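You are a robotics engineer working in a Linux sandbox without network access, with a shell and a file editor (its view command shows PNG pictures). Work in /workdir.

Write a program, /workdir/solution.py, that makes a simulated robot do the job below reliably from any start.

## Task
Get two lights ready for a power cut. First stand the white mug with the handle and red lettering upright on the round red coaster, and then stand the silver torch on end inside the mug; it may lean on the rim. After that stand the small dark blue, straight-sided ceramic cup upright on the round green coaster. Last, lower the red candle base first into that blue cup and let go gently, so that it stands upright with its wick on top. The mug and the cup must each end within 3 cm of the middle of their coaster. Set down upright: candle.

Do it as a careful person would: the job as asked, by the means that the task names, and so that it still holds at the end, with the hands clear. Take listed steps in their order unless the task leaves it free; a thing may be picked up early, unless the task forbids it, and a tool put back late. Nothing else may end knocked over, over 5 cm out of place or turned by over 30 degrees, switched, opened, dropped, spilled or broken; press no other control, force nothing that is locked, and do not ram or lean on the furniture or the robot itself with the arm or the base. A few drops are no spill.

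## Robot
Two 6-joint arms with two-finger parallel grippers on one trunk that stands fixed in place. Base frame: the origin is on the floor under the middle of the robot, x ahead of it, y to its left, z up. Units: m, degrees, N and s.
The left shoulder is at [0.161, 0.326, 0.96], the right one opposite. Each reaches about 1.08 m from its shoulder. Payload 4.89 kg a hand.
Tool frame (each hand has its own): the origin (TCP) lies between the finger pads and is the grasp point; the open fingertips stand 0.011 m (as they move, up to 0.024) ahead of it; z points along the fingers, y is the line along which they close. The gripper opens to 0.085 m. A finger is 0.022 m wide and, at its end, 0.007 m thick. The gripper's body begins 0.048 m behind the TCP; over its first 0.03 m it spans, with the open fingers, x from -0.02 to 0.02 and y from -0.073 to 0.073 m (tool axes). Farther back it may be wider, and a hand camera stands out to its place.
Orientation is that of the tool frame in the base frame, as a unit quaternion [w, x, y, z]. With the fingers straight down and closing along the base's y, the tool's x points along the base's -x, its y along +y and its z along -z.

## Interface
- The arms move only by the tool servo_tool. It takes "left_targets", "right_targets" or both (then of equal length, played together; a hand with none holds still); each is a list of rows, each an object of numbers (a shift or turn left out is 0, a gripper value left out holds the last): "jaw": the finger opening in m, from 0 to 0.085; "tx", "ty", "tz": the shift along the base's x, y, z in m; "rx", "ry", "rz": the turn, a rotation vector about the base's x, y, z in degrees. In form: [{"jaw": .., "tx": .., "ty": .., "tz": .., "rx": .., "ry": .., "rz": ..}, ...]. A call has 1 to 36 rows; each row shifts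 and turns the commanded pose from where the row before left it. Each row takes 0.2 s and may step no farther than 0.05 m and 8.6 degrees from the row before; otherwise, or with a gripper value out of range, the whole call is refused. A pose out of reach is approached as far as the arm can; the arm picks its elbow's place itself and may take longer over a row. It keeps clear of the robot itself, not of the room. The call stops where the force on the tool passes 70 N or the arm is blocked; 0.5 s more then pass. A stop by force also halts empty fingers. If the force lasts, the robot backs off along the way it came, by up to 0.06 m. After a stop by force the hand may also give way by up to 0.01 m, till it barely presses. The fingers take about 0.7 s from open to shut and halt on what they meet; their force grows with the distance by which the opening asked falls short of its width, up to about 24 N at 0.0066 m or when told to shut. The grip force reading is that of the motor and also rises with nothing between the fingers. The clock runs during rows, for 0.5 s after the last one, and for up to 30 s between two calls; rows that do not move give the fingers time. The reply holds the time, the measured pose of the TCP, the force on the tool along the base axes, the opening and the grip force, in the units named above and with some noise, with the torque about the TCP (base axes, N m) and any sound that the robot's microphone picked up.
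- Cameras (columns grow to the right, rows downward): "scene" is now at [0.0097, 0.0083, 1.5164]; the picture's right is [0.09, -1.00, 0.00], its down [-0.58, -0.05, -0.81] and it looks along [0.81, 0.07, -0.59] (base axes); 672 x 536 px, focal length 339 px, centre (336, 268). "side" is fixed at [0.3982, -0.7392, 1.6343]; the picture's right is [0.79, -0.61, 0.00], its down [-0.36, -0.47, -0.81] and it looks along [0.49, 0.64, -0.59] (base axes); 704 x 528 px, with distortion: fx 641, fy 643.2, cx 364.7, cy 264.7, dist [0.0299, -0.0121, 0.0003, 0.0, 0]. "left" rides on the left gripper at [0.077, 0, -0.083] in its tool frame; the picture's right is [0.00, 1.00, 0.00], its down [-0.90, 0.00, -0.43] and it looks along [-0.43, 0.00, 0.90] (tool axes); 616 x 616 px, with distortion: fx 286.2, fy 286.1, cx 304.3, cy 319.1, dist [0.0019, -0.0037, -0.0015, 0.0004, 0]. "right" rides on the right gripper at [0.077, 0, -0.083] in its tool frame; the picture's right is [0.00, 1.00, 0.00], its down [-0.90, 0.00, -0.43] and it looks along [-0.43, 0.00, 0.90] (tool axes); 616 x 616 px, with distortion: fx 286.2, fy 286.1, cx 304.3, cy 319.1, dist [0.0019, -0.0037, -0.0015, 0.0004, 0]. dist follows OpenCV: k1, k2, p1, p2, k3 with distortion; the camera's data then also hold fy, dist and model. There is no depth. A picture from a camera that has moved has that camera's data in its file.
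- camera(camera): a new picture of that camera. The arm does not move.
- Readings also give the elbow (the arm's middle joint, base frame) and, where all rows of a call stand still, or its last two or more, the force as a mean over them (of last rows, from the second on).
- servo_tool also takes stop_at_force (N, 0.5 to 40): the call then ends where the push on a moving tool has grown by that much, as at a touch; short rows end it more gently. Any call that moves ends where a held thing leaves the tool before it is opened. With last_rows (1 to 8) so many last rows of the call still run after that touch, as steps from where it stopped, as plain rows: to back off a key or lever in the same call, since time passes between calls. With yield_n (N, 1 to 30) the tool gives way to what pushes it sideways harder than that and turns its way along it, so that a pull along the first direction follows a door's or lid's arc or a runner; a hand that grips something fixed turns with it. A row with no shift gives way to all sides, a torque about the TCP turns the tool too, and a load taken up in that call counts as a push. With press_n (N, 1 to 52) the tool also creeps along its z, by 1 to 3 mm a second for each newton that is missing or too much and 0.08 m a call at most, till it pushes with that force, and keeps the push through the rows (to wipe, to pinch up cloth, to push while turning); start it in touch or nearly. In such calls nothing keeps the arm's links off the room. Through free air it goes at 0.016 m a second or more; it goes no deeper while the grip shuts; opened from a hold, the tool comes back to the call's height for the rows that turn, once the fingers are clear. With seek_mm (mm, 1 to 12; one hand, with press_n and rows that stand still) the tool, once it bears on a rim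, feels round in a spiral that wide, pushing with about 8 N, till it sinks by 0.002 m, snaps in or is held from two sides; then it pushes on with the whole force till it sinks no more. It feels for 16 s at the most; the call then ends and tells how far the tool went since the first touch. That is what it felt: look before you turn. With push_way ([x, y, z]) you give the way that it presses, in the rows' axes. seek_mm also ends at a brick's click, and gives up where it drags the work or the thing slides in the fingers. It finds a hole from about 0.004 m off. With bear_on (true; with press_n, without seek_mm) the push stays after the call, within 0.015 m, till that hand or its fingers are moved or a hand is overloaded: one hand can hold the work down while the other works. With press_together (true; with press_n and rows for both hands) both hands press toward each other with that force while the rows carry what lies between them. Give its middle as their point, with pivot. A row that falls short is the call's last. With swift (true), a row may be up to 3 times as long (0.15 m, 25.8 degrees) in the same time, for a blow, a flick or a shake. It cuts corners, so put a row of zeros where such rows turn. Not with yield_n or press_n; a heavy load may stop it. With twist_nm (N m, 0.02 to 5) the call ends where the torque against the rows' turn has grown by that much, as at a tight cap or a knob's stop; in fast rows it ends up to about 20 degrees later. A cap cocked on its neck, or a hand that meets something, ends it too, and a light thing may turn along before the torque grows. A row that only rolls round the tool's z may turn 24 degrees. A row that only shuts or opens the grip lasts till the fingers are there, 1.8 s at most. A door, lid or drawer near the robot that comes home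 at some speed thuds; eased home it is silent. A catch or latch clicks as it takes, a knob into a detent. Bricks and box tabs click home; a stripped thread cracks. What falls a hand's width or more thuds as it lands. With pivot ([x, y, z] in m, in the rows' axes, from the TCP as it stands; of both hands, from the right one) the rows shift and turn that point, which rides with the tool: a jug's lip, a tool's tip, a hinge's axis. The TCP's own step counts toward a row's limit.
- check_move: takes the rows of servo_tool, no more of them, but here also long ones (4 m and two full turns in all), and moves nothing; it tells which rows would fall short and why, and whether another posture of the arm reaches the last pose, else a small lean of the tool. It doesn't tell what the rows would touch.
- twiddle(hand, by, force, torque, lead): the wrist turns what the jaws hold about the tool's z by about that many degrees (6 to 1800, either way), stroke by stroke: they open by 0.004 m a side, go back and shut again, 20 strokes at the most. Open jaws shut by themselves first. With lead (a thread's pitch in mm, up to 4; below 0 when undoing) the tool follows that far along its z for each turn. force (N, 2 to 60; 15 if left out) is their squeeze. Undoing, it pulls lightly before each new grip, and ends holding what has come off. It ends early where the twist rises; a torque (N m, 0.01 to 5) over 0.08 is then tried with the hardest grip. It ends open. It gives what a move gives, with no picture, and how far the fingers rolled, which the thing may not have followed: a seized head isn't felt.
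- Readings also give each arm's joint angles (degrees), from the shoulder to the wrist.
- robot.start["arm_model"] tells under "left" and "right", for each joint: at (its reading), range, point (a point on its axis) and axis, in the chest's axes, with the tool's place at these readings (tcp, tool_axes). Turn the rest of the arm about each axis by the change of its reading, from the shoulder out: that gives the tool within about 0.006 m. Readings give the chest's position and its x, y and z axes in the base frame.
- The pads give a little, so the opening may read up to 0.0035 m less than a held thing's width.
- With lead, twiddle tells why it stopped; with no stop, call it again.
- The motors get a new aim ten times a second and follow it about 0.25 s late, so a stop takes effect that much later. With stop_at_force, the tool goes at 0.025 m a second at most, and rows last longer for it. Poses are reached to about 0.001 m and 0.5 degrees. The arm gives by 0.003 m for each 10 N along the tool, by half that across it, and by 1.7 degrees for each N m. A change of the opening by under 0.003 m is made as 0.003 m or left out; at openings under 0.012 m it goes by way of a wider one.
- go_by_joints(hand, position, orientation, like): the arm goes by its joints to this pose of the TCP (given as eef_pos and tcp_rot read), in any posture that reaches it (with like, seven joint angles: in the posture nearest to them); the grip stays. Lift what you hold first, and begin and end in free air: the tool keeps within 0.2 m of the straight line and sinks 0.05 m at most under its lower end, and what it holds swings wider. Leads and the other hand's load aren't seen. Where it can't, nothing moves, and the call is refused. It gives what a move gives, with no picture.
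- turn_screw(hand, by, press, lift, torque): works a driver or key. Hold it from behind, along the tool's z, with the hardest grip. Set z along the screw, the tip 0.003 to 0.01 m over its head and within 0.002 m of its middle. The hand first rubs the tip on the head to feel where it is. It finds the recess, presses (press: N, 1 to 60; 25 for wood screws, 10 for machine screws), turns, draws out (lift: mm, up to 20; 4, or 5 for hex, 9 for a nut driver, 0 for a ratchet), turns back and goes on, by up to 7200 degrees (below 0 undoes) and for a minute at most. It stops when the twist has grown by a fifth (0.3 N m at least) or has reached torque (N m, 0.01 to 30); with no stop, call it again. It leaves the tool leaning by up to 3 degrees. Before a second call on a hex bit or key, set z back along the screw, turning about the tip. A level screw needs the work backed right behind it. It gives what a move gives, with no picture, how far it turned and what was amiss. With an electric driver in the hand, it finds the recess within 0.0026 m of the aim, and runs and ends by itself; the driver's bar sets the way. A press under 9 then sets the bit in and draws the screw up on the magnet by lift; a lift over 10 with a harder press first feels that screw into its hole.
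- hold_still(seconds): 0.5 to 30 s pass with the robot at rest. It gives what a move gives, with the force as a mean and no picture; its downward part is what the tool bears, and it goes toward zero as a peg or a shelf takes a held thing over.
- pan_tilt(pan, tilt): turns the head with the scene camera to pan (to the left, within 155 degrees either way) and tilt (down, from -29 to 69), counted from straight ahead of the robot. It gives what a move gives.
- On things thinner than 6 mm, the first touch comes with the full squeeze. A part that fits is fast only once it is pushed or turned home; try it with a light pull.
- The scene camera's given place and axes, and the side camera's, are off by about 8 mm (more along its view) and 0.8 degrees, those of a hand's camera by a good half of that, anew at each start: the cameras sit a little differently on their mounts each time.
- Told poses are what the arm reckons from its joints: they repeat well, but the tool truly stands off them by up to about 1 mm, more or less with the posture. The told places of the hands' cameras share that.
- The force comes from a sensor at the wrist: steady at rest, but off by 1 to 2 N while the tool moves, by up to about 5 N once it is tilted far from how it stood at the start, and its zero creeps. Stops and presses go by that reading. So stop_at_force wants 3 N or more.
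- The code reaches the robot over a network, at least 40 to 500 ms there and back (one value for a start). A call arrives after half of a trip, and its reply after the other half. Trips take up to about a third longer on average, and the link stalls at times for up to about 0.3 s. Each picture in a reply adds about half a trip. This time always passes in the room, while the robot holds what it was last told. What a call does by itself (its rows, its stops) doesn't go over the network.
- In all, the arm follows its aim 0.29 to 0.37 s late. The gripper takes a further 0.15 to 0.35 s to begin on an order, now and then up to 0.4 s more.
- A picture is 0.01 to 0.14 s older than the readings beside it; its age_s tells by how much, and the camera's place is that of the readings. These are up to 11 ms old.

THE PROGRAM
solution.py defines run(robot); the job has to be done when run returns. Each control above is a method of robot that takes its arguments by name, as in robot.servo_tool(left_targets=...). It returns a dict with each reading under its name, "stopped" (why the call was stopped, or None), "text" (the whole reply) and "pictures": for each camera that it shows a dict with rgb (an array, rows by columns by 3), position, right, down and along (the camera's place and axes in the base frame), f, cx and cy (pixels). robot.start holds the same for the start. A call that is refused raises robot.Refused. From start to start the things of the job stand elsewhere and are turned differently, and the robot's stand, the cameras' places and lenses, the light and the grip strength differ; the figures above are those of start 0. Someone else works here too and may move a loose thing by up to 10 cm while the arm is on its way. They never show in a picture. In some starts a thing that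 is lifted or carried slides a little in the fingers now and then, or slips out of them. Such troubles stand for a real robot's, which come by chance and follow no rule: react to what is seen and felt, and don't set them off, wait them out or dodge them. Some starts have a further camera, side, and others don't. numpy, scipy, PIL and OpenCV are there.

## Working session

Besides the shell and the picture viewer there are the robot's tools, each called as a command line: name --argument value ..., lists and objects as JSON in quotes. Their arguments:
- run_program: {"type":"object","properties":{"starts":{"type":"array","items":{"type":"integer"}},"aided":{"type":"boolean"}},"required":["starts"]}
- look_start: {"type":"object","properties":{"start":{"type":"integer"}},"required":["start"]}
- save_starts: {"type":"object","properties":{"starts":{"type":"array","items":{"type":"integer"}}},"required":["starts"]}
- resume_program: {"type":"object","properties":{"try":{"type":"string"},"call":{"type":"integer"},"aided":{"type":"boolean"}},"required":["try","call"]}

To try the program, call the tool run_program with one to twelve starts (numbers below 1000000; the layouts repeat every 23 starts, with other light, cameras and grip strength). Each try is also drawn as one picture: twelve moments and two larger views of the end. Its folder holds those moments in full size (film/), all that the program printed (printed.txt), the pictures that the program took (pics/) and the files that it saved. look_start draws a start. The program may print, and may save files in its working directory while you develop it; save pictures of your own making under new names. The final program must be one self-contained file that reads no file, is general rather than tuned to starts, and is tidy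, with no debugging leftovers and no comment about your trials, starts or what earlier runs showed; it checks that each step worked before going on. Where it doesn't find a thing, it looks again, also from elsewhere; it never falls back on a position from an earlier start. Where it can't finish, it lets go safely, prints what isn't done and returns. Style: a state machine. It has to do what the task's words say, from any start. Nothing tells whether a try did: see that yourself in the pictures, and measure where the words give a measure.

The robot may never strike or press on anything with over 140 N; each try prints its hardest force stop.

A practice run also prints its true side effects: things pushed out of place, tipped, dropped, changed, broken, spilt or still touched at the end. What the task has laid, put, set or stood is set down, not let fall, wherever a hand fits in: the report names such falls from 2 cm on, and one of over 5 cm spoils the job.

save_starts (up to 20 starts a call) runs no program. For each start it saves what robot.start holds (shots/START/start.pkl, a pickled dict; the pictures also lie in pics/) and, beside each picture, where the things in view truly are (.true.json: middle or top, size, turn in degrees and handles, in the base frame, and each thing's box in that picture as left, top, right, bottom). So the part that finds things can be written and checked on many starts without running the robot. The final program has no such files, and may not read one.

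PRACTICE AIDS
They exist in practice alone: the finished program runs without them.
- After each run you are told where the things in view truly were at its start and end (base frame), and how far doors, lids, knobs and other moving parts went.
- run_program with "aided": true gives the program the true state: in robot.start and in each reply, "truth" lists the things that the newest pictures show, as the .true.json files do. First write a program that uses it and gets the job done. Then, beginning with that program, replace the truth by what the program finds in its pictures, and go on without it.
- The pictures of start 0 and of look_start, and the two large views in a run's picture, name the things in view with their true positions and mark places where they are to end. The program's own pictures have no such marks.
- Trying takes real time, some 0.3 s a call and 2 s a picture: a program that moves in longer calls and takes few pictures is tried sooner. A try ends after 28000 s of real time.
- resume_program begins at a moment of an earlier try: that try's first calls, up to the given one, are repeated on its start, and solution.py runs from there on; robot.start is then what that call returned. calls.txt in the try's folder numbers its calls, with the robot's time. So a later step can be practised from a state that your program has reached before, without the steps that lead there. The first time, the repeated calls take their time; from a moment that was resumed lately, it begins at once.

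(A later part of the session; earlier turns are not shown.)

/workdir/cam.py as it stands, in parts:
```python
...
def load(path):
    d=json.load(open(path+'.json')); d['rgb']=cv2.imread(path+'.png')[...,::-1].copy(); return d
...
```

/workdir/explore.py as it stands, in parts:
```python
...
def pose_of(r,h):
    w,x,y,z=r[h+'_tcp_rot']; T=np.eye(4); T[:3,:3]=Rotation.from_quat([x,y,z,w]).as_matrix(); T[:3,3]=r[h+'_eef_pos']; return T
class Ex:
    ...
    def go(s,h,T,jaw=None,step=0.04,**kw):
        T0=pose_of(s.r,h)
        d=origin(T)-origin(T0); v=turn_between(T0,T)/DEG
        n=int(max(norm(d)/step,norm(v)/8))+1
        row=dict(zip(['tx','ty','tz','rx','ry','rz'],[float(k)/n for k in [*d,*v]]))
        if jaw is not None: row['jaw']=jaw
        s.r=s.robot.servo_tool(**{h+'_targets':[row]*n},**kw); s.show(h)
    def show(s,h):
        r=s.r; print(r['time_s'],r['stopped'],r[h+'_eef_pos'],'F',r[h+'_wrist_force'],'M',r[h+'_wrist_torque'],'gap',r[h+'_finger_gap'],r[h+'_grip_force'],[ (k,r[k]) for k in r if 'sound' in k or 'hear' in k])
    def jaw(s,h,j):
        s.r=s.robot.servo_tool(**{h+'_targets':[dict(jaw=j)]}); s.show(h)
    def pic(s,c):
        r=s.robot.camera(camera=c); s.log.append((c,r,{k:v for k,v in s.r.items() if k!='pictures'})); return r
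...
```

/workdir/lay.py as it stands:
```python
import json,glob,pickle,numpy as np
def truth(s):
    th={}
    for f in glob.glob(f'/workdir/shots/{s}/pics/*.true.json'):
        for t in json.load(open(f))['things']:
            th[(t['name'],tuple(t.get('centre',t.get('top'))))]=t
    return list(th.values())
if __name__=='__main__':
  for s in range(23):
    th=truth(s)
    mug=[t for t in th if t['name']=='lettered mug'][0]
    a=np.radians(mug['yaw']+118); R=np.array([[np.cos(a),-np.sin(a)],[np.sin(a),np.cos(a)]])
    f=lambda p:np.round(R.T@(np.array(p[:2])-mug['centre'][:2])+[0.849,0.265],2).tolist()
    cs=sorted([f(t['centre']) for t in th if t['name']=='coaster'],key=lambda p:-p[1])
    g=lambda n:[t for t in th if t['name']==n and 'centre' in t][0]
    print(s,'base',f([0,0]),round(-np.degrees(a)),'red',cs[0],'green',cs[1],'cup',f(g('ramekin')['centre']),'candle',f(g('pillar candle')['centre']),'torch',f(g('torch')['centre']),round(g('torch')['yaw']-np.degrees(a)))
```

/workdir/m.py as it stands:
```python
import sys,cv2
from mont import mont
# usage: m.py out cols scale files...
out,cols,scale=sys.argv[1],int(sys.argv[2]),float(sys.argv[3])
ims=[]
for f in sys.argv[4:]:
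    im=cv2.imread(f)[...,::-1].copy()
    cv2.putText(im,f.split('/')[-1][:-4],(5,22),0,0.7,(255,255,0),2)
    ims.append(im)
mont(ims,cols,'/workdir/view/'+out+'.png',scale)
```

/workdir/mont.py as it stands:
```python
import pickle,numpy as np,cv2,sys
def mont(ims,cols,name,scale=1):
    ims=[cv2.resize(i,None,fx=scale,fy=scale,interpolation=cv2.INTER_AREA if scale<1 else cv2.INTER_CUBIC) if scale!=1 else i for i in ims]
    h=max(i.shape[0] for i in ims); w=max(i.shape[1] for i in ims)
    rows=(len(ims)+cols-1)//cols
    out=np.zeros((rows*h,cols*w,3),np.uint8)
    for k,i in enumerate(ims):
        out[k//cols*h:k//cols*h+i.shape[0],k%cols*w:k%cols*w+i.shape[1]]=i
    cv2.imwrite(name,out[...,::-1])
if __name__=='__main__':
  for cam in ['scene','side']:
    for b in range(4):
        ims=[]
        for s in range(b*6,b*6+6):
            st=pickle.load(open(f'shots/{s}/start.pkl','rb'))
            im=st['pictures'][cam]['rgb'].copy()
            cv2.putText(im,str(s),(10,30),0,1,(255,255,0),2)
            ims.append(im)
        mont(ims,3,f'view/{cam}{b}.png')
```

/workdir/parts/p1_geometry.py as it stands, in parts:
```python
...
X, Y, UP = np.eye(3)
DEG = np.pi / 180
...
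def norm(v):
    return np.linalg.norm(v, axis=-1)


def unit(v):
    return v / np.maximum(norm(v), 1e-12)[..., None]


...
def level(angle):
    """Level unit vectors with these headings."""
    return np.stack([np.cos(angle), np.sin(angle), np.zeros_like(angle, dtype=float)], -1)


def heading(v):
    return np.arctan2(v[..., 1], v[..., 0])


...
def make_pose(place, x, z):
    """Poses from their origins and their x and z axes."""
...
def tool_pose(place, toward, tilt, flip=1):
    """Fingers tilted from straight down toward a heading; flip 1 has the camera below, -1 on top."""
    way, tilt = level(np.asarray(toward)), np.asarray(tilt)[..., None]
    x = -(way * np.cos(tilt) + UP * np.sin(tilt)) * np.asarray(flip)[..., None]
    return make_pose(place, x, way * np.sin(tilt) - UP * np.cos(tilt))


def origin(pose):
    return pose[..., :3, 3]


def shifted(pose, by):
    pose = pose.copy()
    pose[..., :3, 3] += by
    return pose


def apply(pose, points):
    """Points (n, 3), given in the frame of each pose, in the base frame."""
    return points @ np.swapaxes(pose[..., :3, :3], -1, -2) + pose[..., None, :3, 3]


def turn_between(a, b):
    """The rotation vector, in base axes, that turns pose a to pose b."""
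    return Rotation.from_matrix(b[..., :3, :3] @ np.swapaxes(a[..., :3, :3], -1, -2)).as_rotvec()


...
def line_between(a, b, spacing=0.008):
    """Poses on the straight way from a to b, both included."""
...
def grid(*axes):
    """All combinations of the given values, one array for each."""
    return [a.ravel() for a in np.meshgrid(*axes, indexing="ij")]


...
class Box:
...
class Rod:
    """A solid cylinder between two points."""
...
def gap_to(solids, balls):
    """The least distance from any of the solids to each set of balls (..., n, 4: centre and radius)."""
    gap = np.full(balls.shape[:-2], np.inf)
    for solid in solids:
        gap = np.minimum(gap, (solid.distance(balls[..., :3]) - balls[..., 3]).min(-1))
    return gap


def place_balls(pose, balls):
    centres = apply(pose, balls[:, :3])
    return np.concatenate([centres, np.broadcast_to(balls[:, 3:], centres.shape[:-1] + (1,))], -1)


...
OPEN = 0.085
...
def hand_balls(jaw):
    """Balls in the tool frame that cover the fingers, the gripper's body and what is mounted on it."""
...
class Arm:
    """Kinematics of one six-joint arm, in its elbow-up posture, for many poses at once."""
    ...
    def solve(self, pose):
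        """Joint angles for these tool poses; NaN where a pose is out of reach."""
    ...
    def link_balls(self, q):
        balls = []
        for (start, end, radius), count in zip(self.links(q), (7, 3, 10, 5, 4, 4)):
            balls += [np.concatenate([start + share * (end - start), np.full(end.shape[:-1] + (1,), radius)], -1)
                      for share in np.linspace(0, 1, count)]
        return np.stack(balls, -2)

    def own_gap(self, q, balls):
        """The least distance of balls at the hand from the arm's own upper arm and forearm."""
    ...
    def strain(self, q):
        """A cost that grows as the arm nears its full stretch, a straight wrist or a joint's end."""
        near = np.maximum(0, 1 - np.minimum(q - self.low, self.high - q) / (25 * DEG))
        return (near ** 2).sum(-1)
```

```bash
cd /workdir; cat > parts/p2_world.py <<'E'


# ---------------------------------------------------------------- the things of the job

@dataclass(frozen=True, eq=False)
class Shape:
    """A round thing: its radius at several heights over its foot, and its wall and floor if it is hollow."""
    name: str
    colour: str
    heights: tuple
    radii: tuple
    wall: float = 0.0
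    floor: float = 0.0

    @property
    def height(self):
        return self.heights[-1]

    @property
    def radius(self):
        return max(self.radii)

    def radius_at(self, height):
        return np.interp(height, self.heights, self.radii)

    def balls(self, size=0.008):
        """Balls in the thing's own frame that line its surface."""
        size = min(size, self.height / 2)
        height, angle = grid(np.linspace(size, self.height - size, int(self.height / 0.025) + 2),
                             np.linspace(0, 2 * np.pi, int(self.radius / 0.004) + 1, endpoint=False))
        centres = level(angle) * (self.radius_at(height) - size)[:, None] + UP * height[:, None]
        if self is MUG:
            centres = np.vstack([centres, HANDLE])
        return np.c_[centres, np.full(len(centres), size)]


MUG = Shape("white mug", "white", (0, 0.008, 0.098), (0.034, 0.039, 0.04), wall=0.003, floor=0.006)
TORCH = Shape("torch", "silver", (0, 0.105, 0.123, 0.167), (0.0145, 0.0145, 0.022, 0.022))
CUP = Shape("blue cup", "blue", (0, 0.045), (0.038, 0.042), wall=0.004, floor=0.004)
CANDLE = Shape("candle", "red", (0, 0.09), (0.026, 0.026))
RED_COASTER = Shape("red coaster", "red", (0, 0.006), (0.046, 0.046), floor=0.006)
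GREEN_COASTER = Shape("green coaster", "green", (0, 0.006), (0.046, 0.046), floor=0.006)
COASTERS = (RED_COASTER, GREEN_COASTER)
SHAPES = (CUP, CANDLE, GREEN_COASTER, RED_COASTER, MUG, TORCH)
STEPS = ((MUG, RED_COASTER), (TORCH, MUG), (CUP, GREEN_COASTER), (CANDLE, CUP))
HANDLE = np.array([(0.052, 0, 0.022), (0.066, 0, 0.027), (0.073, 0, 0.04), (0.073, 0, 0.055), (0.072, 0, 0.069),
                   (0.065, 0, 0.079), (0.052, 0, 0.082)])


@dataclass(eq=False)
class Thing:
    """A shape at a pose: the origin is the middle of its foot, z its axis, x the way to a handle."""
    shape: Shape
    pose: np.ndarray

    @property
    def foot(self):
        return origin(self.pose)

    @property
    def axis(self):
        return self.pose[:3, 2]

    @property
    def middle(self):
        return self.foot + self.axis * self.shape.height / 2

    @property
    def lean(self):
        return np.arccos(np.clip(self.axis[2], -1, 1))

    def balls(self):
        return place_balls(self.pose, self.shape.balls())

    def handle(self):
        if self.shape is not MUG:
            return []
        return [Box(shifted(self.pose, self.pose[:3, :3] @ (0.06, 0, 0.052)), np.array([0.02, 0.006, 0.036]))]

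    def solids(self):
        wick = 0.008 * (self.shape is CANDLE)
        return [Rod(self.foot, self.foot + self.axis * (self.shape.height + wick), self.shape.radius)] + self.handle()


# ---------------------------------------------------------------- the kitchen

WORKTOP = 0.91
TRAY = ((0.165, 0.33), (-0.285, -0.055), (0, 0.039))
FREE_TOP = ((0.0, 0.62), (-0.93, 0.0))
FURNITURE = {
    "worktop": ((0, 0.7), (-3, 0), (-0.9, 0)),
    "drip tray": TRAY,
    "fridge": ((-0.085, 0.7), (-0.01, 1.3), (-0.9, 1.3)),
    "wall": ((0.61, 0.9), (-3, 0), (0, 1.3)),
    "tilted window": ((0.52, 0.7), (-1.5, -0.25), (0.35, 1.3)),
    "machine": ((0.315, 0.6), (-0.295, -0.045), (0, 0.38)),
    "machine's panel": ((0.275, 0.4), (-0.285, -0.05), (0.2, 0.34)),
    "spout": ((0.25, 0.33), (-0.21, -0.13), (0.158, 0.21)),
    "steam wand": ((0.228, 0.3), (-0.345, -0.322), (0.1, 0.2)),
    "steam pipe": ((0.24, 0.33), (-0.335, -0.28), (0.18, 0.22)),
    "glasses": ((0.41, 0.62), (-0.415, -0.33), (0, 0.15)),
    "front glass": ((0.44, 0.62), (-0.49, -0.41), (0, 0.085)),
    "beakers": ((0.515, 0.62), (-0.62, -0.46), (0, 0.16)),
    "stacked cups": ((0.515, 0.62), (-0.74, -0.645), (0, 0.205)),
    "tap": ((0.25, 0.62), (-1.3, -1.07), (0, 0.55)),
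    "dishes": ((0.1, 0.62), (-1.8, -1.15), (0, 0.14)),
    "island": ((-2.3, -1.35), (-2.6, -0.3), (-0.9, 0.35)),
}


class Kitchen:
    """The furniture, as boxes in the frame of the worktop's corner at the fridge: x in, y left, z up."""

    def __init__(self, frame):
        self.frame = frame
        self.inward = frame[:3, 0]
        self.boxes = {name: Box(shifted(frame, frame[:3, :3] @ np.mean(span, 1)), np.ptp(span, axis=1) / 2)
                      for name, span in FURNITURE.items()}

    def local(self, points):
        return (points - origin(self.frame)) @ self.frame[:3, :3]

    def solids(self, without=()):
        return [box for name, box in self.boxes.items() if name not in without]

    def on_tray(self, points):
        spot, span = self.local(points)[..., :2], np.array(TRAY[:2])
        return ((spot > span[:, 0]) & (spot < span[:, 1])).all(-1)

    def top_at(self, points):
        return WORKTOP + TRAY[2][1] * self.on_tray(points)

    def spots(self, spacing, room=0.012):
        """Points on the worktop and the drip tray with this much room round them."""
        x, y = grid(*(np.arange(low, high, spacing) for low, high in FREE_TOP))
        points = apply(self.frame, np.c_[x, y, np.zeros(len(x))])
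        points[:, 2] = self.top_at(points)
        balls = np.c_[points + 0.03 * UP, np.full(len(x), room)][:, None]
        return points[gap_to(self.solids(("worktop", "drip tray")), balls) > 0]


# ---------------------------------------------------------------- routes

MARGIN = 0.018


class Space:
    """Where one arm can go among the given solids, with its fingers at an opening and maybe a load."""

    def __init__(self, arm, solids, jaw, load=None):
        self.arm, self.solids = arm, solids
        self.hand = hand_balls(jaw) if load is None else np.vstack([hand_balls(jaw), load])

    def gap(self, q):
        """The clearance of each posture; -1 for one that is out of reach."""
        gap = np.full(q.shape[:-1], -1.0)
        valid = ~np.isnan(q[..., 0])
        q = q[valid]
        if len(q):
            hand = place_balls(self.arm.pose(q), self.hand)
            balls = np.concatenate([self.arm.link_balls(q), hand], -2)
            gap[valid] = np.minimum(gap_to(self.solids, balls), self.arm.own_gap(q, hand))
        return gap

    def gaps_along(self, poses):
        """The clearance at each pose of a path; -1 throughout if the joints cannot follow it."""
        q = self.arm.solve(poses)
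        if np.isnan(q).any() or np.abs(np.diff(q, axis=0)).max() > 20 * DEG:
            return np.full(len(poses), -1.0)
        return self.gap(q)

    def route(self, start, goal, keep_level=False):
        """Corner poses of a short, clear way from start to goal, or None."""
        ends = np.array([start, goal])
        end_gaps = self.gap(self.arm.solve(ends))
        if end_gaps.min() <= -1:
            return None

        def needed(poses):
            away = norm(origin(poses)[:, None] - origin(ends))
            return np.minimum(MARGIN, (end_gaps - 0.002 + 0.2 * away).min(-1))

        def passable(a, b):
            poses = line_between(a, b, 0.012)
            return (self.gaps_along(poses) >= needed(poses)).all()

        if passable(start, goal):
            return [goal]
        for spread in (0.05, 0.12):
            nodes = self._waypoints(ends, spread, keep_level)
            nodes = np.concatenate([ends, nodes[self.gap(self.arm.solve(nodes)) >= needed(nodes)]])
            corners = self._search(nodes, passable)
            if corners is not None:
                return corners
        return None

    def _waypoints(self, ends, spread, keep_level, count=260):
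        """Poses to try a way through: over and behind both ends, and scattered between them."""
        random = np.random.default_rng(0)
        near = [shifted(end, UP * rise - unit(end[:3, 2] * (1, 1, 0)) * back) for end in ends
                for rise in (0, 0.02, 0.05, 0.1, 0.17) for back in (0, 0.06, 0.14) if rise or back]
        q, share = self.arm.solve(ends), random.uniform(0, 1, (count, 1))
        poses = self.arm.pose(q[0] + share * (q[1] - q[0]))
        turns = random.normal(0, 2 * spread, (count, 3))
        if keep_level:
            poses[:, :3, :3] = ends[0, :3, :3]
            turns = UP * (turns + share * turn_between(*ends))
        poses[:, :3, :3] = Rotation.from_rotvec(turns).as_matrix() @ poses[:, :3, :3]
        scatter = random.normal(0, spread, (count, 3))
        scatter[:, 2] = np.abs(scatter[:, 2])
        return np.concatenate([near, shifted(poses, scatter)])

    def _search(self, nodes, passable, patience=250):
        """The shortest way from node 0 to node 1; a leg is tested only when such a way uses it."""
        q, place = self.arm.solve(nodes), origin(nodes)
        length = norm(place[:, None] - place) + 0.1 * norm(q[:, None] - q)
        cost = length + 0.02 + 0.3 * length ** 2
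        tested = set()
        for _ in range(patience):
            _, before = dijkstra(cost, indices=1, return_predecessors=True)
            way = [0]
            while way[-1] > 1 or way == [0]:
                way.append(before[way[-1]])
            if way[-1] != 1:
                return None
            for a, b in zip(way, way[1:]):
                if (a, b) not in tested and not passable(nodes[a], nodes[b]):
                    cost[a, b] = cost[b, a] = np.inf
                    break
                tested.add((a, b))
            else:
                return list(nodes[way[1:]])
        return None


# ---------------------------------------------------------------- grasps

HEADINGS = np.arange(0, 360, 10) * DEG
STANDOFF = 0.1


@dataclass
class Grip:
    """A way to hold a shape: the tool's pose in the shape's frame, and the openings before and while holding."""
    pose: np.ndarray
    approach_jaw: float
    widths: tuple
    cost: float


def rim_grips(shape):
    """One finger inside the wall and one outside, with the part of the pads under the rim centred on the wall."""
    for tilt, side, flip in itertools.product(np.array([0, 15, 30, 40, 48, 55, 62]) * DEG, (-1, 1), (1, -1)):
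        depth = np.interp(tilt, (30 * DEG, 62 * DEG), (0.028, 0.018))
        behind = min(depth * np.tan(tilt), 0.0375 * np.sin(tilt))
        ahead = min(depth / max(np.tan(tilt), 1e-6), 0.022 * np.cos(tilt))
        corner = np.array([(behind - ahead) / 2, side * (shape.radius - 0.003), shape.height - depth])
        pose = tool_pose(corner, 0.0, tilt, flip)
        pose = shifted(pose, -0.024 * pose[:3, 2] - 0.011 * flip * pose[:3, 0])
        yield Grip(pose, 0.03, (0.0015, 0.024), 0.5 * (flip < 0) + (max(tilt - 25 * DEG, 0) / (35 * DEG)) ** 2)


def body_grips(shape, height, tilts, best_tilt, lying):
    """Both fingers outside, at a height on the axis; a lying thing is taken a little above its axis."""
    width = 2 * shape.radius_at(height)
    for tilt, flip in itertools.product(np.array(tilts) * DEG, (1, -1)):
        clear = max(0.0, 0.028 - shape.radius) * lying
        pose = tool_pose(np.array([-clear, 0, height]), 0.0, tilt, flip)
        yield Grip(pose, min(width + 0.033, OPEN), (width - 0.01, width + 0.006),
                   0.5 * (flip < 0) + 0.5 * ((tilt / DEG - best_tilt) / 30) ** 2)


def grips_for(thing):
    shape, lying = thing.shape, thing.lean > 50 * DEG
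    if shape.wall:
        return list(rim_grips(shape))
    if shape is TORCH:
        return list(body_grips(shape, 0.138, (40, 48, 56, 64, 72), 52, lying))
    return list(body_grips(shape, 0.068, (0, 15, 30, 40, 48, 55, 62), 45 if lying else 20, lying))


def spun(pose, angles):
    """A pose turned about its own z by each of the angles."""
    return pose @ make_pose(np.zeros(3), level(np.asarray(angles)), UP)


def backed(pose, distance):
    return shifted(pose, -distance * pose[..., :3, 2])


def spins_for(thing):
    """The turns about its axis from which a thing may be taken: any if it stands, from above if it lies."""
    if thing.lean < 50 * DEG:
        return HEADINGS
    return np.array([heading(-UP @ thing.pose[:3, :3])])


def rest_pose(support):
    """The upright pose of a thing that stands in the middle of a coaster, the mug or the cup."""
    return make_pose(support.foot + UP * support.shape.floor, X, UP)


def hover_height(support):
    return 0.025 + (support.shape.height - support.shape.floor if support is not None else 0)
E
cat > t_plan.py <<'E'
exec(open('parts/p1_geometry.py').read()+open('parts/p2_world.py').read())
import pickle,time
from lay import truth
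def world(s):
    th=truth(s); st=pickle.load(open(f'shots/{s}/start.pkl','rb'))
    g=lambda n:[t for t in th if t['name']==n and 'centre' in t]
    mug=g('lettered mug')[0]; a=(mug['yaw']+118)*DEG
    R=make_pose(np.zeros(3),level(np.array(a)),UP)
    fr=shifted(R,np.array([*mug['centre'][:2],0.91])+R[:3,:3]@[0.617-0.849,0.452-0.265,0])
    k=Kitchen(fr); T={}
    up=lambda t:make_pose(np.array([*t['centre'][:2],t['foot_top_z'][0]]),level(np.array(t['yaw']*DEG)),UP)
    m=up(mug); T[MUG]=Thing(MUG,shifted(m,-0.0195*m[:3,0]))
    cs=sorted(g('coaster'),key=lambda t:-k.local(np.array(t['centre']))[1])
    T[RED_COASTER]=Thing(RED_COASTER,up(cs[0])); T[GREEN_COASTER]=Thing(GREEN_COASTER,up(cs[1]))
    T[CUP]=Thing(CUP,up(g('ramekin')[0])); T[CANDLE]=Thing(CANDLE,up(g('pillar candle')[0]))
    t=g('torch')[0]; u=level(np.array(t['yaw']*DEG)); T[TORCH]=Thing(TORCH,make_pose(np.array(t['centre'])-0.0835*u,-UP,u))
    return st,k,T
if __name__=='__main__':
  for s in range(23):
    st,k,T=world(s); arms=[Arm(h,st) for h in ('left','right')]; line=f'{s:2d}'; t0=time.time()
    for shape,sup in STEPS:
        th=T[shape]; others=[x for sh,t in T.items() if sh not in (shape,) for x in t.solids()]
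        goal=rest_pose(T[sup]); line+=' | '+shape.name[-3:]
        for arm in arms:
            best=None
            for g in grips_for(th):
                sp=Space(arm,k.solids(('worktop',))+others+th.handle()+[Box(shifted(k.boxes['worktop'].pose,-0.004*UP),k.boxes['worktop'].half)],g.approach_jaw)
                def cost(P,Q):
                    q=arm.solve(P); q2=arm.solve(Q); gap=np.minimum(sp.gap(q),sp.gap(q2))
                    return np.where(gap>0.002,arm.strain(q)+0.5*(np.maximum(0,0.03-gap)/0.03)**2+0.2*(q[:,4]-np.pi/2)**2,np.inf),gap,q
                P=spun(th.pose,spins_for(th))@g.pose; c1,g1,q1=cost(P,backed(P,STANDOFF))
                Q=spun(goal,HEADINGS)@g.pose; c2,g2,q2=cost(Q,shifted(Q,UP*hover_height(T[sup])))
                c=c1.min()+c2.min()+g.cost
                if np.isfinite(c) and (best is None or c<best[0]): best=(c,np.arccos(-g.pose[2,2])/DEG,'f' if g.pose[0,0]>0 else ' ',g1[c1.argmin()],g2[c2.argmin()])
            line+=f' {arm.name[0]}:'+('      -        ' if best is None else '%.1f %2.0f%s %3.0f %3.0f'%(best[0],best[1],best[2],best[3]*1000,best[4]*1000))
        T[shape]=Thing(shape,spun(goal,-1.5) )
    print(line,round(time.time()-t0,1))
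E
python t_plan.py
```

```text
 0 | mug l:1.6 55   17   9 r:1.2 55   10  35 | rch l:      -         r:0.4 72   17  32 | cup l:      -         r:0.1 15   24  20 | dle l:0.8 48   58  14 r:0.1 15   60  15 1.0
 1 | mug l:      -         r:1.4 55   10  35 | rch l:      -         r:0.2 64   17  25 | cup l:      -         r:0.4 40   24  23 | dle l:      -         r:0.1 15   50  15 0.8
 2 | mug l:0.3 30   10  60 r:      -         | rch l:      -         r:0.5 72   17  32 | cup l:0.3 40   27  23 r:0.1 15   24  20 | dle l:0.2 30   59  14 r:0.1 15   60  15 1.4
 3 | mug l:      -         r:0.3 40   15  62 | rch l:      -         r:0.2 56   17  31 | cup l:      -         r:0.1 30   24  20 | dle l:      -         r:0.1 15   60  15 1.1
 4 | mug l:0.2 30   11  62 r:      -         | rch l:      -         r:      -         | cup l:0.6 48   29  25 r:0.3 40   27  23 | dle l:0.1 15   51  15 r:0.1 15   59  15 1.1
 5 | mug l:0.5 40   15  30 r:      -         | rch l:      -         r:      -         | cup l:      -         r:0.5 40   27  23 | dle l:1.3 62   33  14 r:0.2 30   59  14 0.7
 6 | mug l:0.2 30   11  69 r:      -         | rch l:0.2 56   17  31 r:      -         | cup l:0.1 15   24  20 r:      -         | dle l:0.1 15   57  15 r:      -         1.1
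 7 | mug l:0.3 40   15  42 r:1.1 55   10  36 | rch l:0.2 56   17  31 r:0.7 48f  17  31 | cup l:      -         r:0.1 15   24  20 | dle l:0.4 40   30  14 r:0.1 15   44  15 1.3
 8 | mug l:1.2 55   17  35 r:      -         | rch l:      -         r:0.2 56   17  31 | cup l:      -         r:0.1 30   24  20 | dle l:      -         r:0.1 15   60  15 0.9
 9 | mug l:      -         r:0.3 40   15  39 | rch l:      -         r:0.1 56   17  31 | cup l:      -         r:0.1 30   24  20 | dle l:      -         r:0.1 15   60  15 1.0
10 | mug l:0.6 48   17  22 r:1.2 55   10  44 | rch l:      -         r:0.2 64   17  27 | cup l:      -         r:0.2 40   27  23 | dle l:0.6 48   36  14 r:0.1 15   52  15 1.1
11 | mug l:0.2 30   11  73 r:      -         | rch l:0.1 56   17  31 r:      -         | cup l:1.0 48    2  25 r:0.5 48   29  25 | dle l:0.1 15   60  15 r:0.1 15   60  15 1.2
12 | mug l:0.5 40   11  34 r:0.3 40   15  66 | rch l:      -         r:0.2 64   17  24 | cup l:      -         r:0.1 15   24  20 | dle l:1.3 62   28  14 r:0.1 15   60  15 1.2
13 | mug l:1.0 55   17  29 r:1.2 55   10  48 | rch l:      -         r:0.2 64   17  30 | cup l:      -         r:0.1 30   24  20 | dle l:      -         r:0.1 15   60  15 0.9
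14 | mug l:1.1 55   17  24 r:      -         | rch l:      -         r:      -         | cup l:      -         r:0.1 30   24  20 | dle l:0.1 15   29  15 r:0.1 15   32  15 1.1
15 | mug l:0.5 40   11  35 r:0.3 40   15  62 | rch l:      -         r:      -         | cup l:      -         r:0.1 15   24  20 | dle l:      -         r:0.1 15   60  15 1.2
16 | mug l:      -         r:0.2 30   11  54 | rch l:      -         r:0.1 56   17  31 | cup l:      -         r:0.1 15   24  20 | dle l:      -         r:0.1 15   60  15 1.1
17 | mug l:0.2 30   11  73 r:      -         | rch l:0.8 56f  17  31 r:      -         | cup l:0.1 15   24  20 r:      -         | dle l:0.1 15   60  15 r:      -         1.0
18 | mug l:1.1 55   17  62 r:1.4 55   10  31 | rch l:      -         r:      -         | cup l:      -         r:0.2 40   27  23 | dle l:      -         r:0.1 15   60  15 0.8
19 | mug l:0.3 40   15  34 r:1.2 55   10  30 | rch l:0.7 48f  17  31 r:0.2 56   17  31 | cup l:      -         r:0.1 30   24  20 | dle l:0.4 40   58  14 r:0.1 15   60  15 1.3
20 | mug l:      -         r:0.3 40   15  67 | rch l:      -         r:0.2 56   17  31 | cup l:      -         r:0.1 15   24  20 | dle l:0.7 48   56  14 r:0.1 15   60  15 1.2
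21 | mug l:0.5 40   11  26 r:1.2 55   10  63 | rch l:      -         r:      -         | cup l:      -         r:0.3 40   27  23 | dle l:      -         r:0.1 15   60  15 0.8
22 | mug l:      -         r:0.3 40   15  61 | rch l:      -         r:0.2 64   15  31 | cup l:      -         r:0.1 15   24  20 | dle l:      -         r:0.1 15   60  15 1.2
```

```bash
cd /workdir
cat > e3.py <<'E'
def run(robot):
    x=Ex(robot); h='right'; arm=Arm(h,robot.start)
    k=Kitchen(make_pose(np.array([0.617,0.452,0.91]),X,UP))
    U=lambda s,p,a=0: Thing(s,make_pose(np.array(p),level(np.array(a*DEG)),UP))
    u=level(np.array(58*DEG))
    T={MUG:U(MUG,[0.858,0.282,0.949],-118),RED_COASTER:U(RED_COASTER,[0.974,-0.135,0.91]),GREEN_COASTER:U(GREEN_COASTER,[0.786,-0.339,0.91]),CUP:U(CUP,[0.968,-0.308,0.91]),CANDLE:U(CANDLE,[0.665,-0.293,0.91]),TORCH:Thing(TORCH,make_pose(np.array([0.724,-0.168,0.932])-0.0835*u,-UP,u))}
    names={MUG:'lettered mug',TORCH:'torch',CUP:'ramekin',CANDLE:'pillar candle'}
    def travel(sp,goal,lv=False):
        way=sp.route(pose_of(x.r,h),goal,lv); print('way',None if way is None else len(way))
        for p in way: x.go(h,p,step=0.03)
    def still():
        x.r=robot.hold_still(seconds=0.6); x.show(h)
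    for (shape,sup),tilt in zip(STEPS,(55,56,40,15)):
        th=T[shape]; others=k.solids()+[s for sh,t in T.items() if sh is not shape for s in t.solids()]
        goal=rest_pose(T[sup]); best=None
        for g in grips_for(th):
            if abs(np.arccos(-g.pose[2,2])/DEG-tilt)>1 or g.pose[0,0]>0: continue
            sp=Space(arm,[s for s in others if s is not k.boxes['worktop']]+th.handle(),g.approach_jaw)
            def cost(P,Q):
                q=arm.solve(P); q2=arm.solve(Q); gap=np.minimum(sp.gap(q),sp.gap(q2))
                return np.where(gap>0.002,arm.strain(q)+0.5*(np.maximum(0,0.03-gap)/0.03)**2+0.2*(q[:,4]-np.pi/2)**2,np.inf)
            P=spun(th.pose,spins_for(th))@g.pose; c1=cost(P,backed(P,STANDOFF))
            Q=spun(goal,HEADINGS)@g.pose; c2=cost(Q,shifted(Q,UP*hover_height(T[sup])))
            c=c1.min()+c2.min()
            if best is None or c<best[0]: best=(c,g,P[c1.argmin()],Q[c2.argmin()])
        c,g,P,Q=best; print('==',shape.name,c,heading(P[:3,2])/DEG,heading(Q[:3,2])/DEG)
        x.jaw(h,g.approach_jaw)
        travel(Space(arm,others+th.solids(),g.approach_jaw),backed(P,STANDOFF)); x.pic(h); still()
        x.go(h,backed(P,0.04)); x.go(h,P,step=0.005,stop_at_force=6); x.truth(names[shape])
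        x.jaw(h,0.0); still(); x.truth(names[shape]); x.pic(h)
        L=shifted(P,UP*(0.006 if shape is MUG else 0.03)); x.go(h,L,step=0.005); still(); x.truth(names[shape])
        if shape is MUG: L=shifted(L,-X*0.11); x.go(h,L,step=0.015); still(); x.truth(names[shape])
        x.pic(h); x.pic('side')
        inhand=np.linalg.inv(P)@th.pose
        sp=Space(arm,others,0.02,place_balls(inhand,shape.balls()))
        H=shifted(Q,UP*hover_height(T[sup])); travel(sp,H,shape is not TORCH); still(); x.truth(names[shape]); x.pic(h); x.pic('side')
        x.go(h,shifted(Q,UP*0.012),step=0.005,stop_at_force=5)
        x.go(h,shifted(Q,-UP*0.01),step=0.0015,stop_at_force=4); print('   touch at',x.r[h+'_eef_pos'][2]-Q[2,3]); still(); x.truth(names[shape])
        x.jaw(h,min(0.085,x.r[h+'_finger_gap']+0.012)); x.truth(names[shape]); x.jaw(h,g.approach_jaw); x.truth(names[shape])
        x.go(h,backed(pose_of(x.r,h),0.1),step=0.015); x.truth(names[shape]); x.pic(h); x.pic('side')
        T[shape]=Thing(shape,Q@inhand)
E
cat parts/p1_geometry.py parts/p2_world.py explore.py e3.py > solution.py
```

```text
(no output)
```

run_program --starts '[0]' --aided true

```text
start 0: the program crashed; ended at 44 s after 30 calls; force stops 0; side effects: none; picture: runs/005_start0/film.png
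truly, at the start (base frame, m): lettered mug middle [0.849, 0.265, 0.998], turned -118.0 degrees; coaster middle [0.974, -0.135, 0.913], turned 64.0 degrees; torch middle [0.724, -0.168, 0.932], turned 58.0 degrees; white mug top [0.858, 0.282, 0.955], turned -118.0 degrees; ramekin middle [0.968, -0.308, 0.933], turned 116.0 degrees; coaster middle [0.786, -0.339, 0.913], turned -80.0 degrees; pillar candle middle [0.665, -0.293, 0.955], turned -9.0 degrees; ramekin top [0.968, -0.308, 0.914], turned 116.0 degrees; fridge door middle [0.595, 0.778, 1.373], turned to 0.0 degrees (shut 0.0, open 110.0)
truly, at the end (base frame, m): lettered mug middle [0.724, 0.289, 0.959], turned -140.0 degrees; coaster middle [0.974, -0.135, 0.913], turned 64.0 degrees; torch middle [0.724, -0.168, 0.932], turned 58.0 degrees; white mug top [0.739, 0.301, 0.916], turned -140.0 degrees; ramekin middle [0.968, -0.308, 0.933], turned 116.0 degrees; coaster middle [0.786, -0.339, 0.913], turned -80.0 degrees; pillar candle middle [0.665, -0.293, 0.955], turned -9.0 degrees; ramekin top [0.968, -0.308, 0.914], turned 116.0 degrees; cocoa sachet middle [0.817, 0.019, 0.917], turned -115.0 degrees; cocoa sachet middle [0.849, 0.052, 0.912], turned -82.0 degrees; cocoa sachet middle [0.733, 0.004, 0.912], turned -90.0 degrees; tea glass middle [1.09, -0.002, 0.948], turned -90.0 degrees; coffee spoon middle [1.152, -0.111, 0.978], turned 64.0 degrees; tea glass middle [1.065, 0.075, 0.948], turned -90.0 degrees; spoon pot middle [1.158, -0.053, 0.96], turned -90.0 degrees; coffee spoon middle [1.174, -0.053, 0.977], turned -90.0 degrees
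truly, parts that move: fridge door turns from 0 (shut) to 110 (open) degrees: 0 at the start, 0 to 0 on the way, 0 at the end; steam knob turns from 0 (shut) to 90 (open) degrees: 0 at the start, 0 to 0 on the way, 0 at the end; coffee strength dial turns from 0 (shut) to 180 (open) degrees: 90 at the start, 90 to 90 on the way, 90 at the end; coffee machine rinse key slides from 0 (shut) to 3 (open) mm: -0 at the start, -0 to -0 on the way, -0 at the end; coffee machine long coffee key slides from 0 (shut) to 3 (open) mm: -0 at the start, -0 to -0 on the way, -0 at the end; coffee machine espresso key slides from 0 (shut) to 3 (open) mm: -0 at the start, -0 to -0 on the way, -0 at the end; coffee machine power key slides from 0 (shut) to 3 (open) mm: -0 at the start, -0 to -0 on the way, -0 at the end
 1.0556] F [-0.3, 1.7, -3.0] M [-0.08, 0.1, -0.22] gap 0.0104 23.9 []
    lettered mug [0.848, 0.266, 1.004] -119.0 1 [0.954, 1.054]
19.3 stopped in row 8 (right hand): the held thing left the tool; the commanded pose is now the measured one [0.715, 0.3005, 1.0565] F [0.0, 2.0, 1.1] M [-0.26, 0.12, -0.21] gap 0.0 19.1 []
20.5 None [0.715, 0.3005, 1.0566] F [-0.1, 1.9, 1.0] M [-0.24, 0.1, -0.22] gap 0.0 19.2 []
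    lettered mug [0.724, 0.289, 0.959] -140.0 0 [0.91, 1.008]
way 3
24.9 None [0.7042, 0.2135, 1.0874] F [-0.3, 1.9, 0.3] M [-0.18, 0.06, -0.25] gap 0.0 18.9 []
27.1 None [0.8102, 0.0462, 1.1254] F [-0.1, 1.4, -0.1] M [-0.07, 0.05, -0.2] gap 0.0 19.4 []
29.5 None [0.9625, -0.0993, 1.0413] F [-0.3, 0.6, -0.7] M [0.01, -0.02, -0.1] gap 0.0 19.2 []
30.7 None [0.9622, -0.099, 1.0415] F [-0.3, 0.6, -0.6] M [0.01, -0.02, -0.1] gap 0.0 19.3 []
    lettered mug [0.724, 0.289, 0.959] -140.0 0 [0.91, 1.008]
32.3 None [0.963, -0.099, 1.0292] F [0.2, 0.3, 0.0] M [0.03, 0.07, -0.04] gap 0.0 19.3 []
36.3 None [0.963, -0.0991, 1.0063] F [-0.1, 0.3, -0.3] M [0.03, 0.02, -0.05] gap 0.0 19.1 []
   touch at -0.010289006959603997
37.5 None [0.963, -0.0992, 1.0065] F [0.1, 0.5, -0.4] M [0.02, 0.02, -0.07] gap 0.0 19.7 []
    lettered mug [0.724, 0.289, 0.959] -140.0 0 [0.91, 1.008]
38.8 None [0.963, -0.0992, 1.0065] F [0.0, 0.5, -0.4] M [0.02, 0.01, -0.07] gap 0.012 0.1 []
    lettered mug [0.724, 0.289, 0.959] -140.0 0 [0.91, 1.008]
40.1 None [0.963, -0.0991, 1.0065] F [0.2, 0.4, -0.3] M [0.03, 0.03, -0.05] gap 0.03 0.2 []
    lettered mug [0.724, 0.289, 0.959] -140.0 0 [0.91, 1.008]
42.3 None [0.8826, -0.1139, 1.0629] F [0.7, 1.2, -0.6] M [-0.02, 0.06, -0.17] gap 0.03 0.0 []
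    lettered mug [0.724, 0.289, 0.959] -140.0 0 [0.91, 1.008]
== torch inf -121.99999999999999 10.0
44.1 None [0.8826, -0.1139, 1.0632] F [0.0, 1.0, -0.4] M [-0.01, 0.02, -0.15] gap 0.0768 0.1 []
way None
Traceback (most recent call last):
  File "solution.py", line 606, in run
    travel(Space(arm,others+th.solids(),g.approach_jaw),backed(P,STANDOFF)); x.pic(h); still()
    ~~~~~~^^^^^^^^^^^^^^^^^^^^^^^^^^^^^^^^^^^^^^^^^^^^^^^^^^^^^^^^^^^^^^^^^
  File "solution.py", line 588, in travel
    for p in way: x.go(h,p,step=0.03)
             ^^^
TypeError: 'NoneType' object is not iterable
```

```bash
cd /workdir; head -16 runs/005_start0/printed.txt; P=runs/005_start0/pics; ls $P/*.png | xargs -n1 basename | tr '\n' ' '; python m.py a 3 0.8 $(ls $P/*_right.png | sed -n 2,4p)
```

```text
== white mug 0.430534071355977 51.99999999999999 10.0
1.9 None [0.4902, -0.2714, 1.197] F [0.1, 0.0, 0.1] M [0.0, 0.0, 0.0] gap 0.0296 0.1 []
way 1
6.7 None [0.7731, 0.2365, 1.1069] F [-0.6, 1.6, 1.0] M [-0.23, 0.04, -0.24] gap 0.0296 0.2 []
8.0 None [0.7741, 0.2366, 1.1067] F [-0.6, 1.5, 1.3] M [-0.25, 0.07, -0.25] gap 0.0296 0.1 []
9.2 None [0.8054, 0.2741, 1.0732] F [-1.4, 1.9, 0.2] M [-0.19, -0.08, -0.32] gap 0.0296 0.0 []
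11.7 None [0.8244, 0.3009, 1.0494] F [0.4, 1.5, 1.1] M [-0.24, 0.13, -0.13] gap 0.0296 0.1 []
    lettered mug [0.849, 0.265, 0.998] -118.0 0 [0.949, 1.047]
13.0 None [0.8255, 0.3008, 1.049] F [-0.4, 0.2, 0.7] M [-0.2, 0.01, -0.2] gap 0.0104 24.1 []
14.2 None [0.8254, 0.3009, 1.049] F [-0.5, 0.3, 0.8] M [-0.21, 0.04, -0.2] gap 0.0104 23.0 []
    lettered mug [0.848, 0.266, 0.998] -118.0 0 [0.949, 1.048]
15.5 None [0.8255, 0.3007, 1.056] F [0.0, 2.2, -3.0] M [-0.1, 0.13, -0.23] gap 0.0104 23.2 []
16.7 None [0.8257, 0.3008, 1.0556] F [-0.3, 1.7, -3.0] M [-0.08, 0.1, -0.22] gap 0.0104 23.9 []
    lettered mug [0.848, 0.266, 1.004] -119.0 1 [0.954, 1.054]
19.3 stopped in row 8 (right hand): the held thing left the tool; the commanded pose is now the measured one [0.715, 0.3005, 1.0565] F [0.0, 2.0, 1.1] M [-0.26, 0.12, -0.21] gap 0.0 19.1 []
20.5 None [0.715, 0.3005, 1.0566] F [-0.1, 1.9, 1.0] M [-0.24, 0.1, -0.22] gap 0.0 19.2 []
000_left.png 000_right.png 000_scene.png 000_side.png 004_right.png 011_right.png 017_right.png 018_side.png 025_right.png 026_side.png 035_right.png 036_side.png 
```

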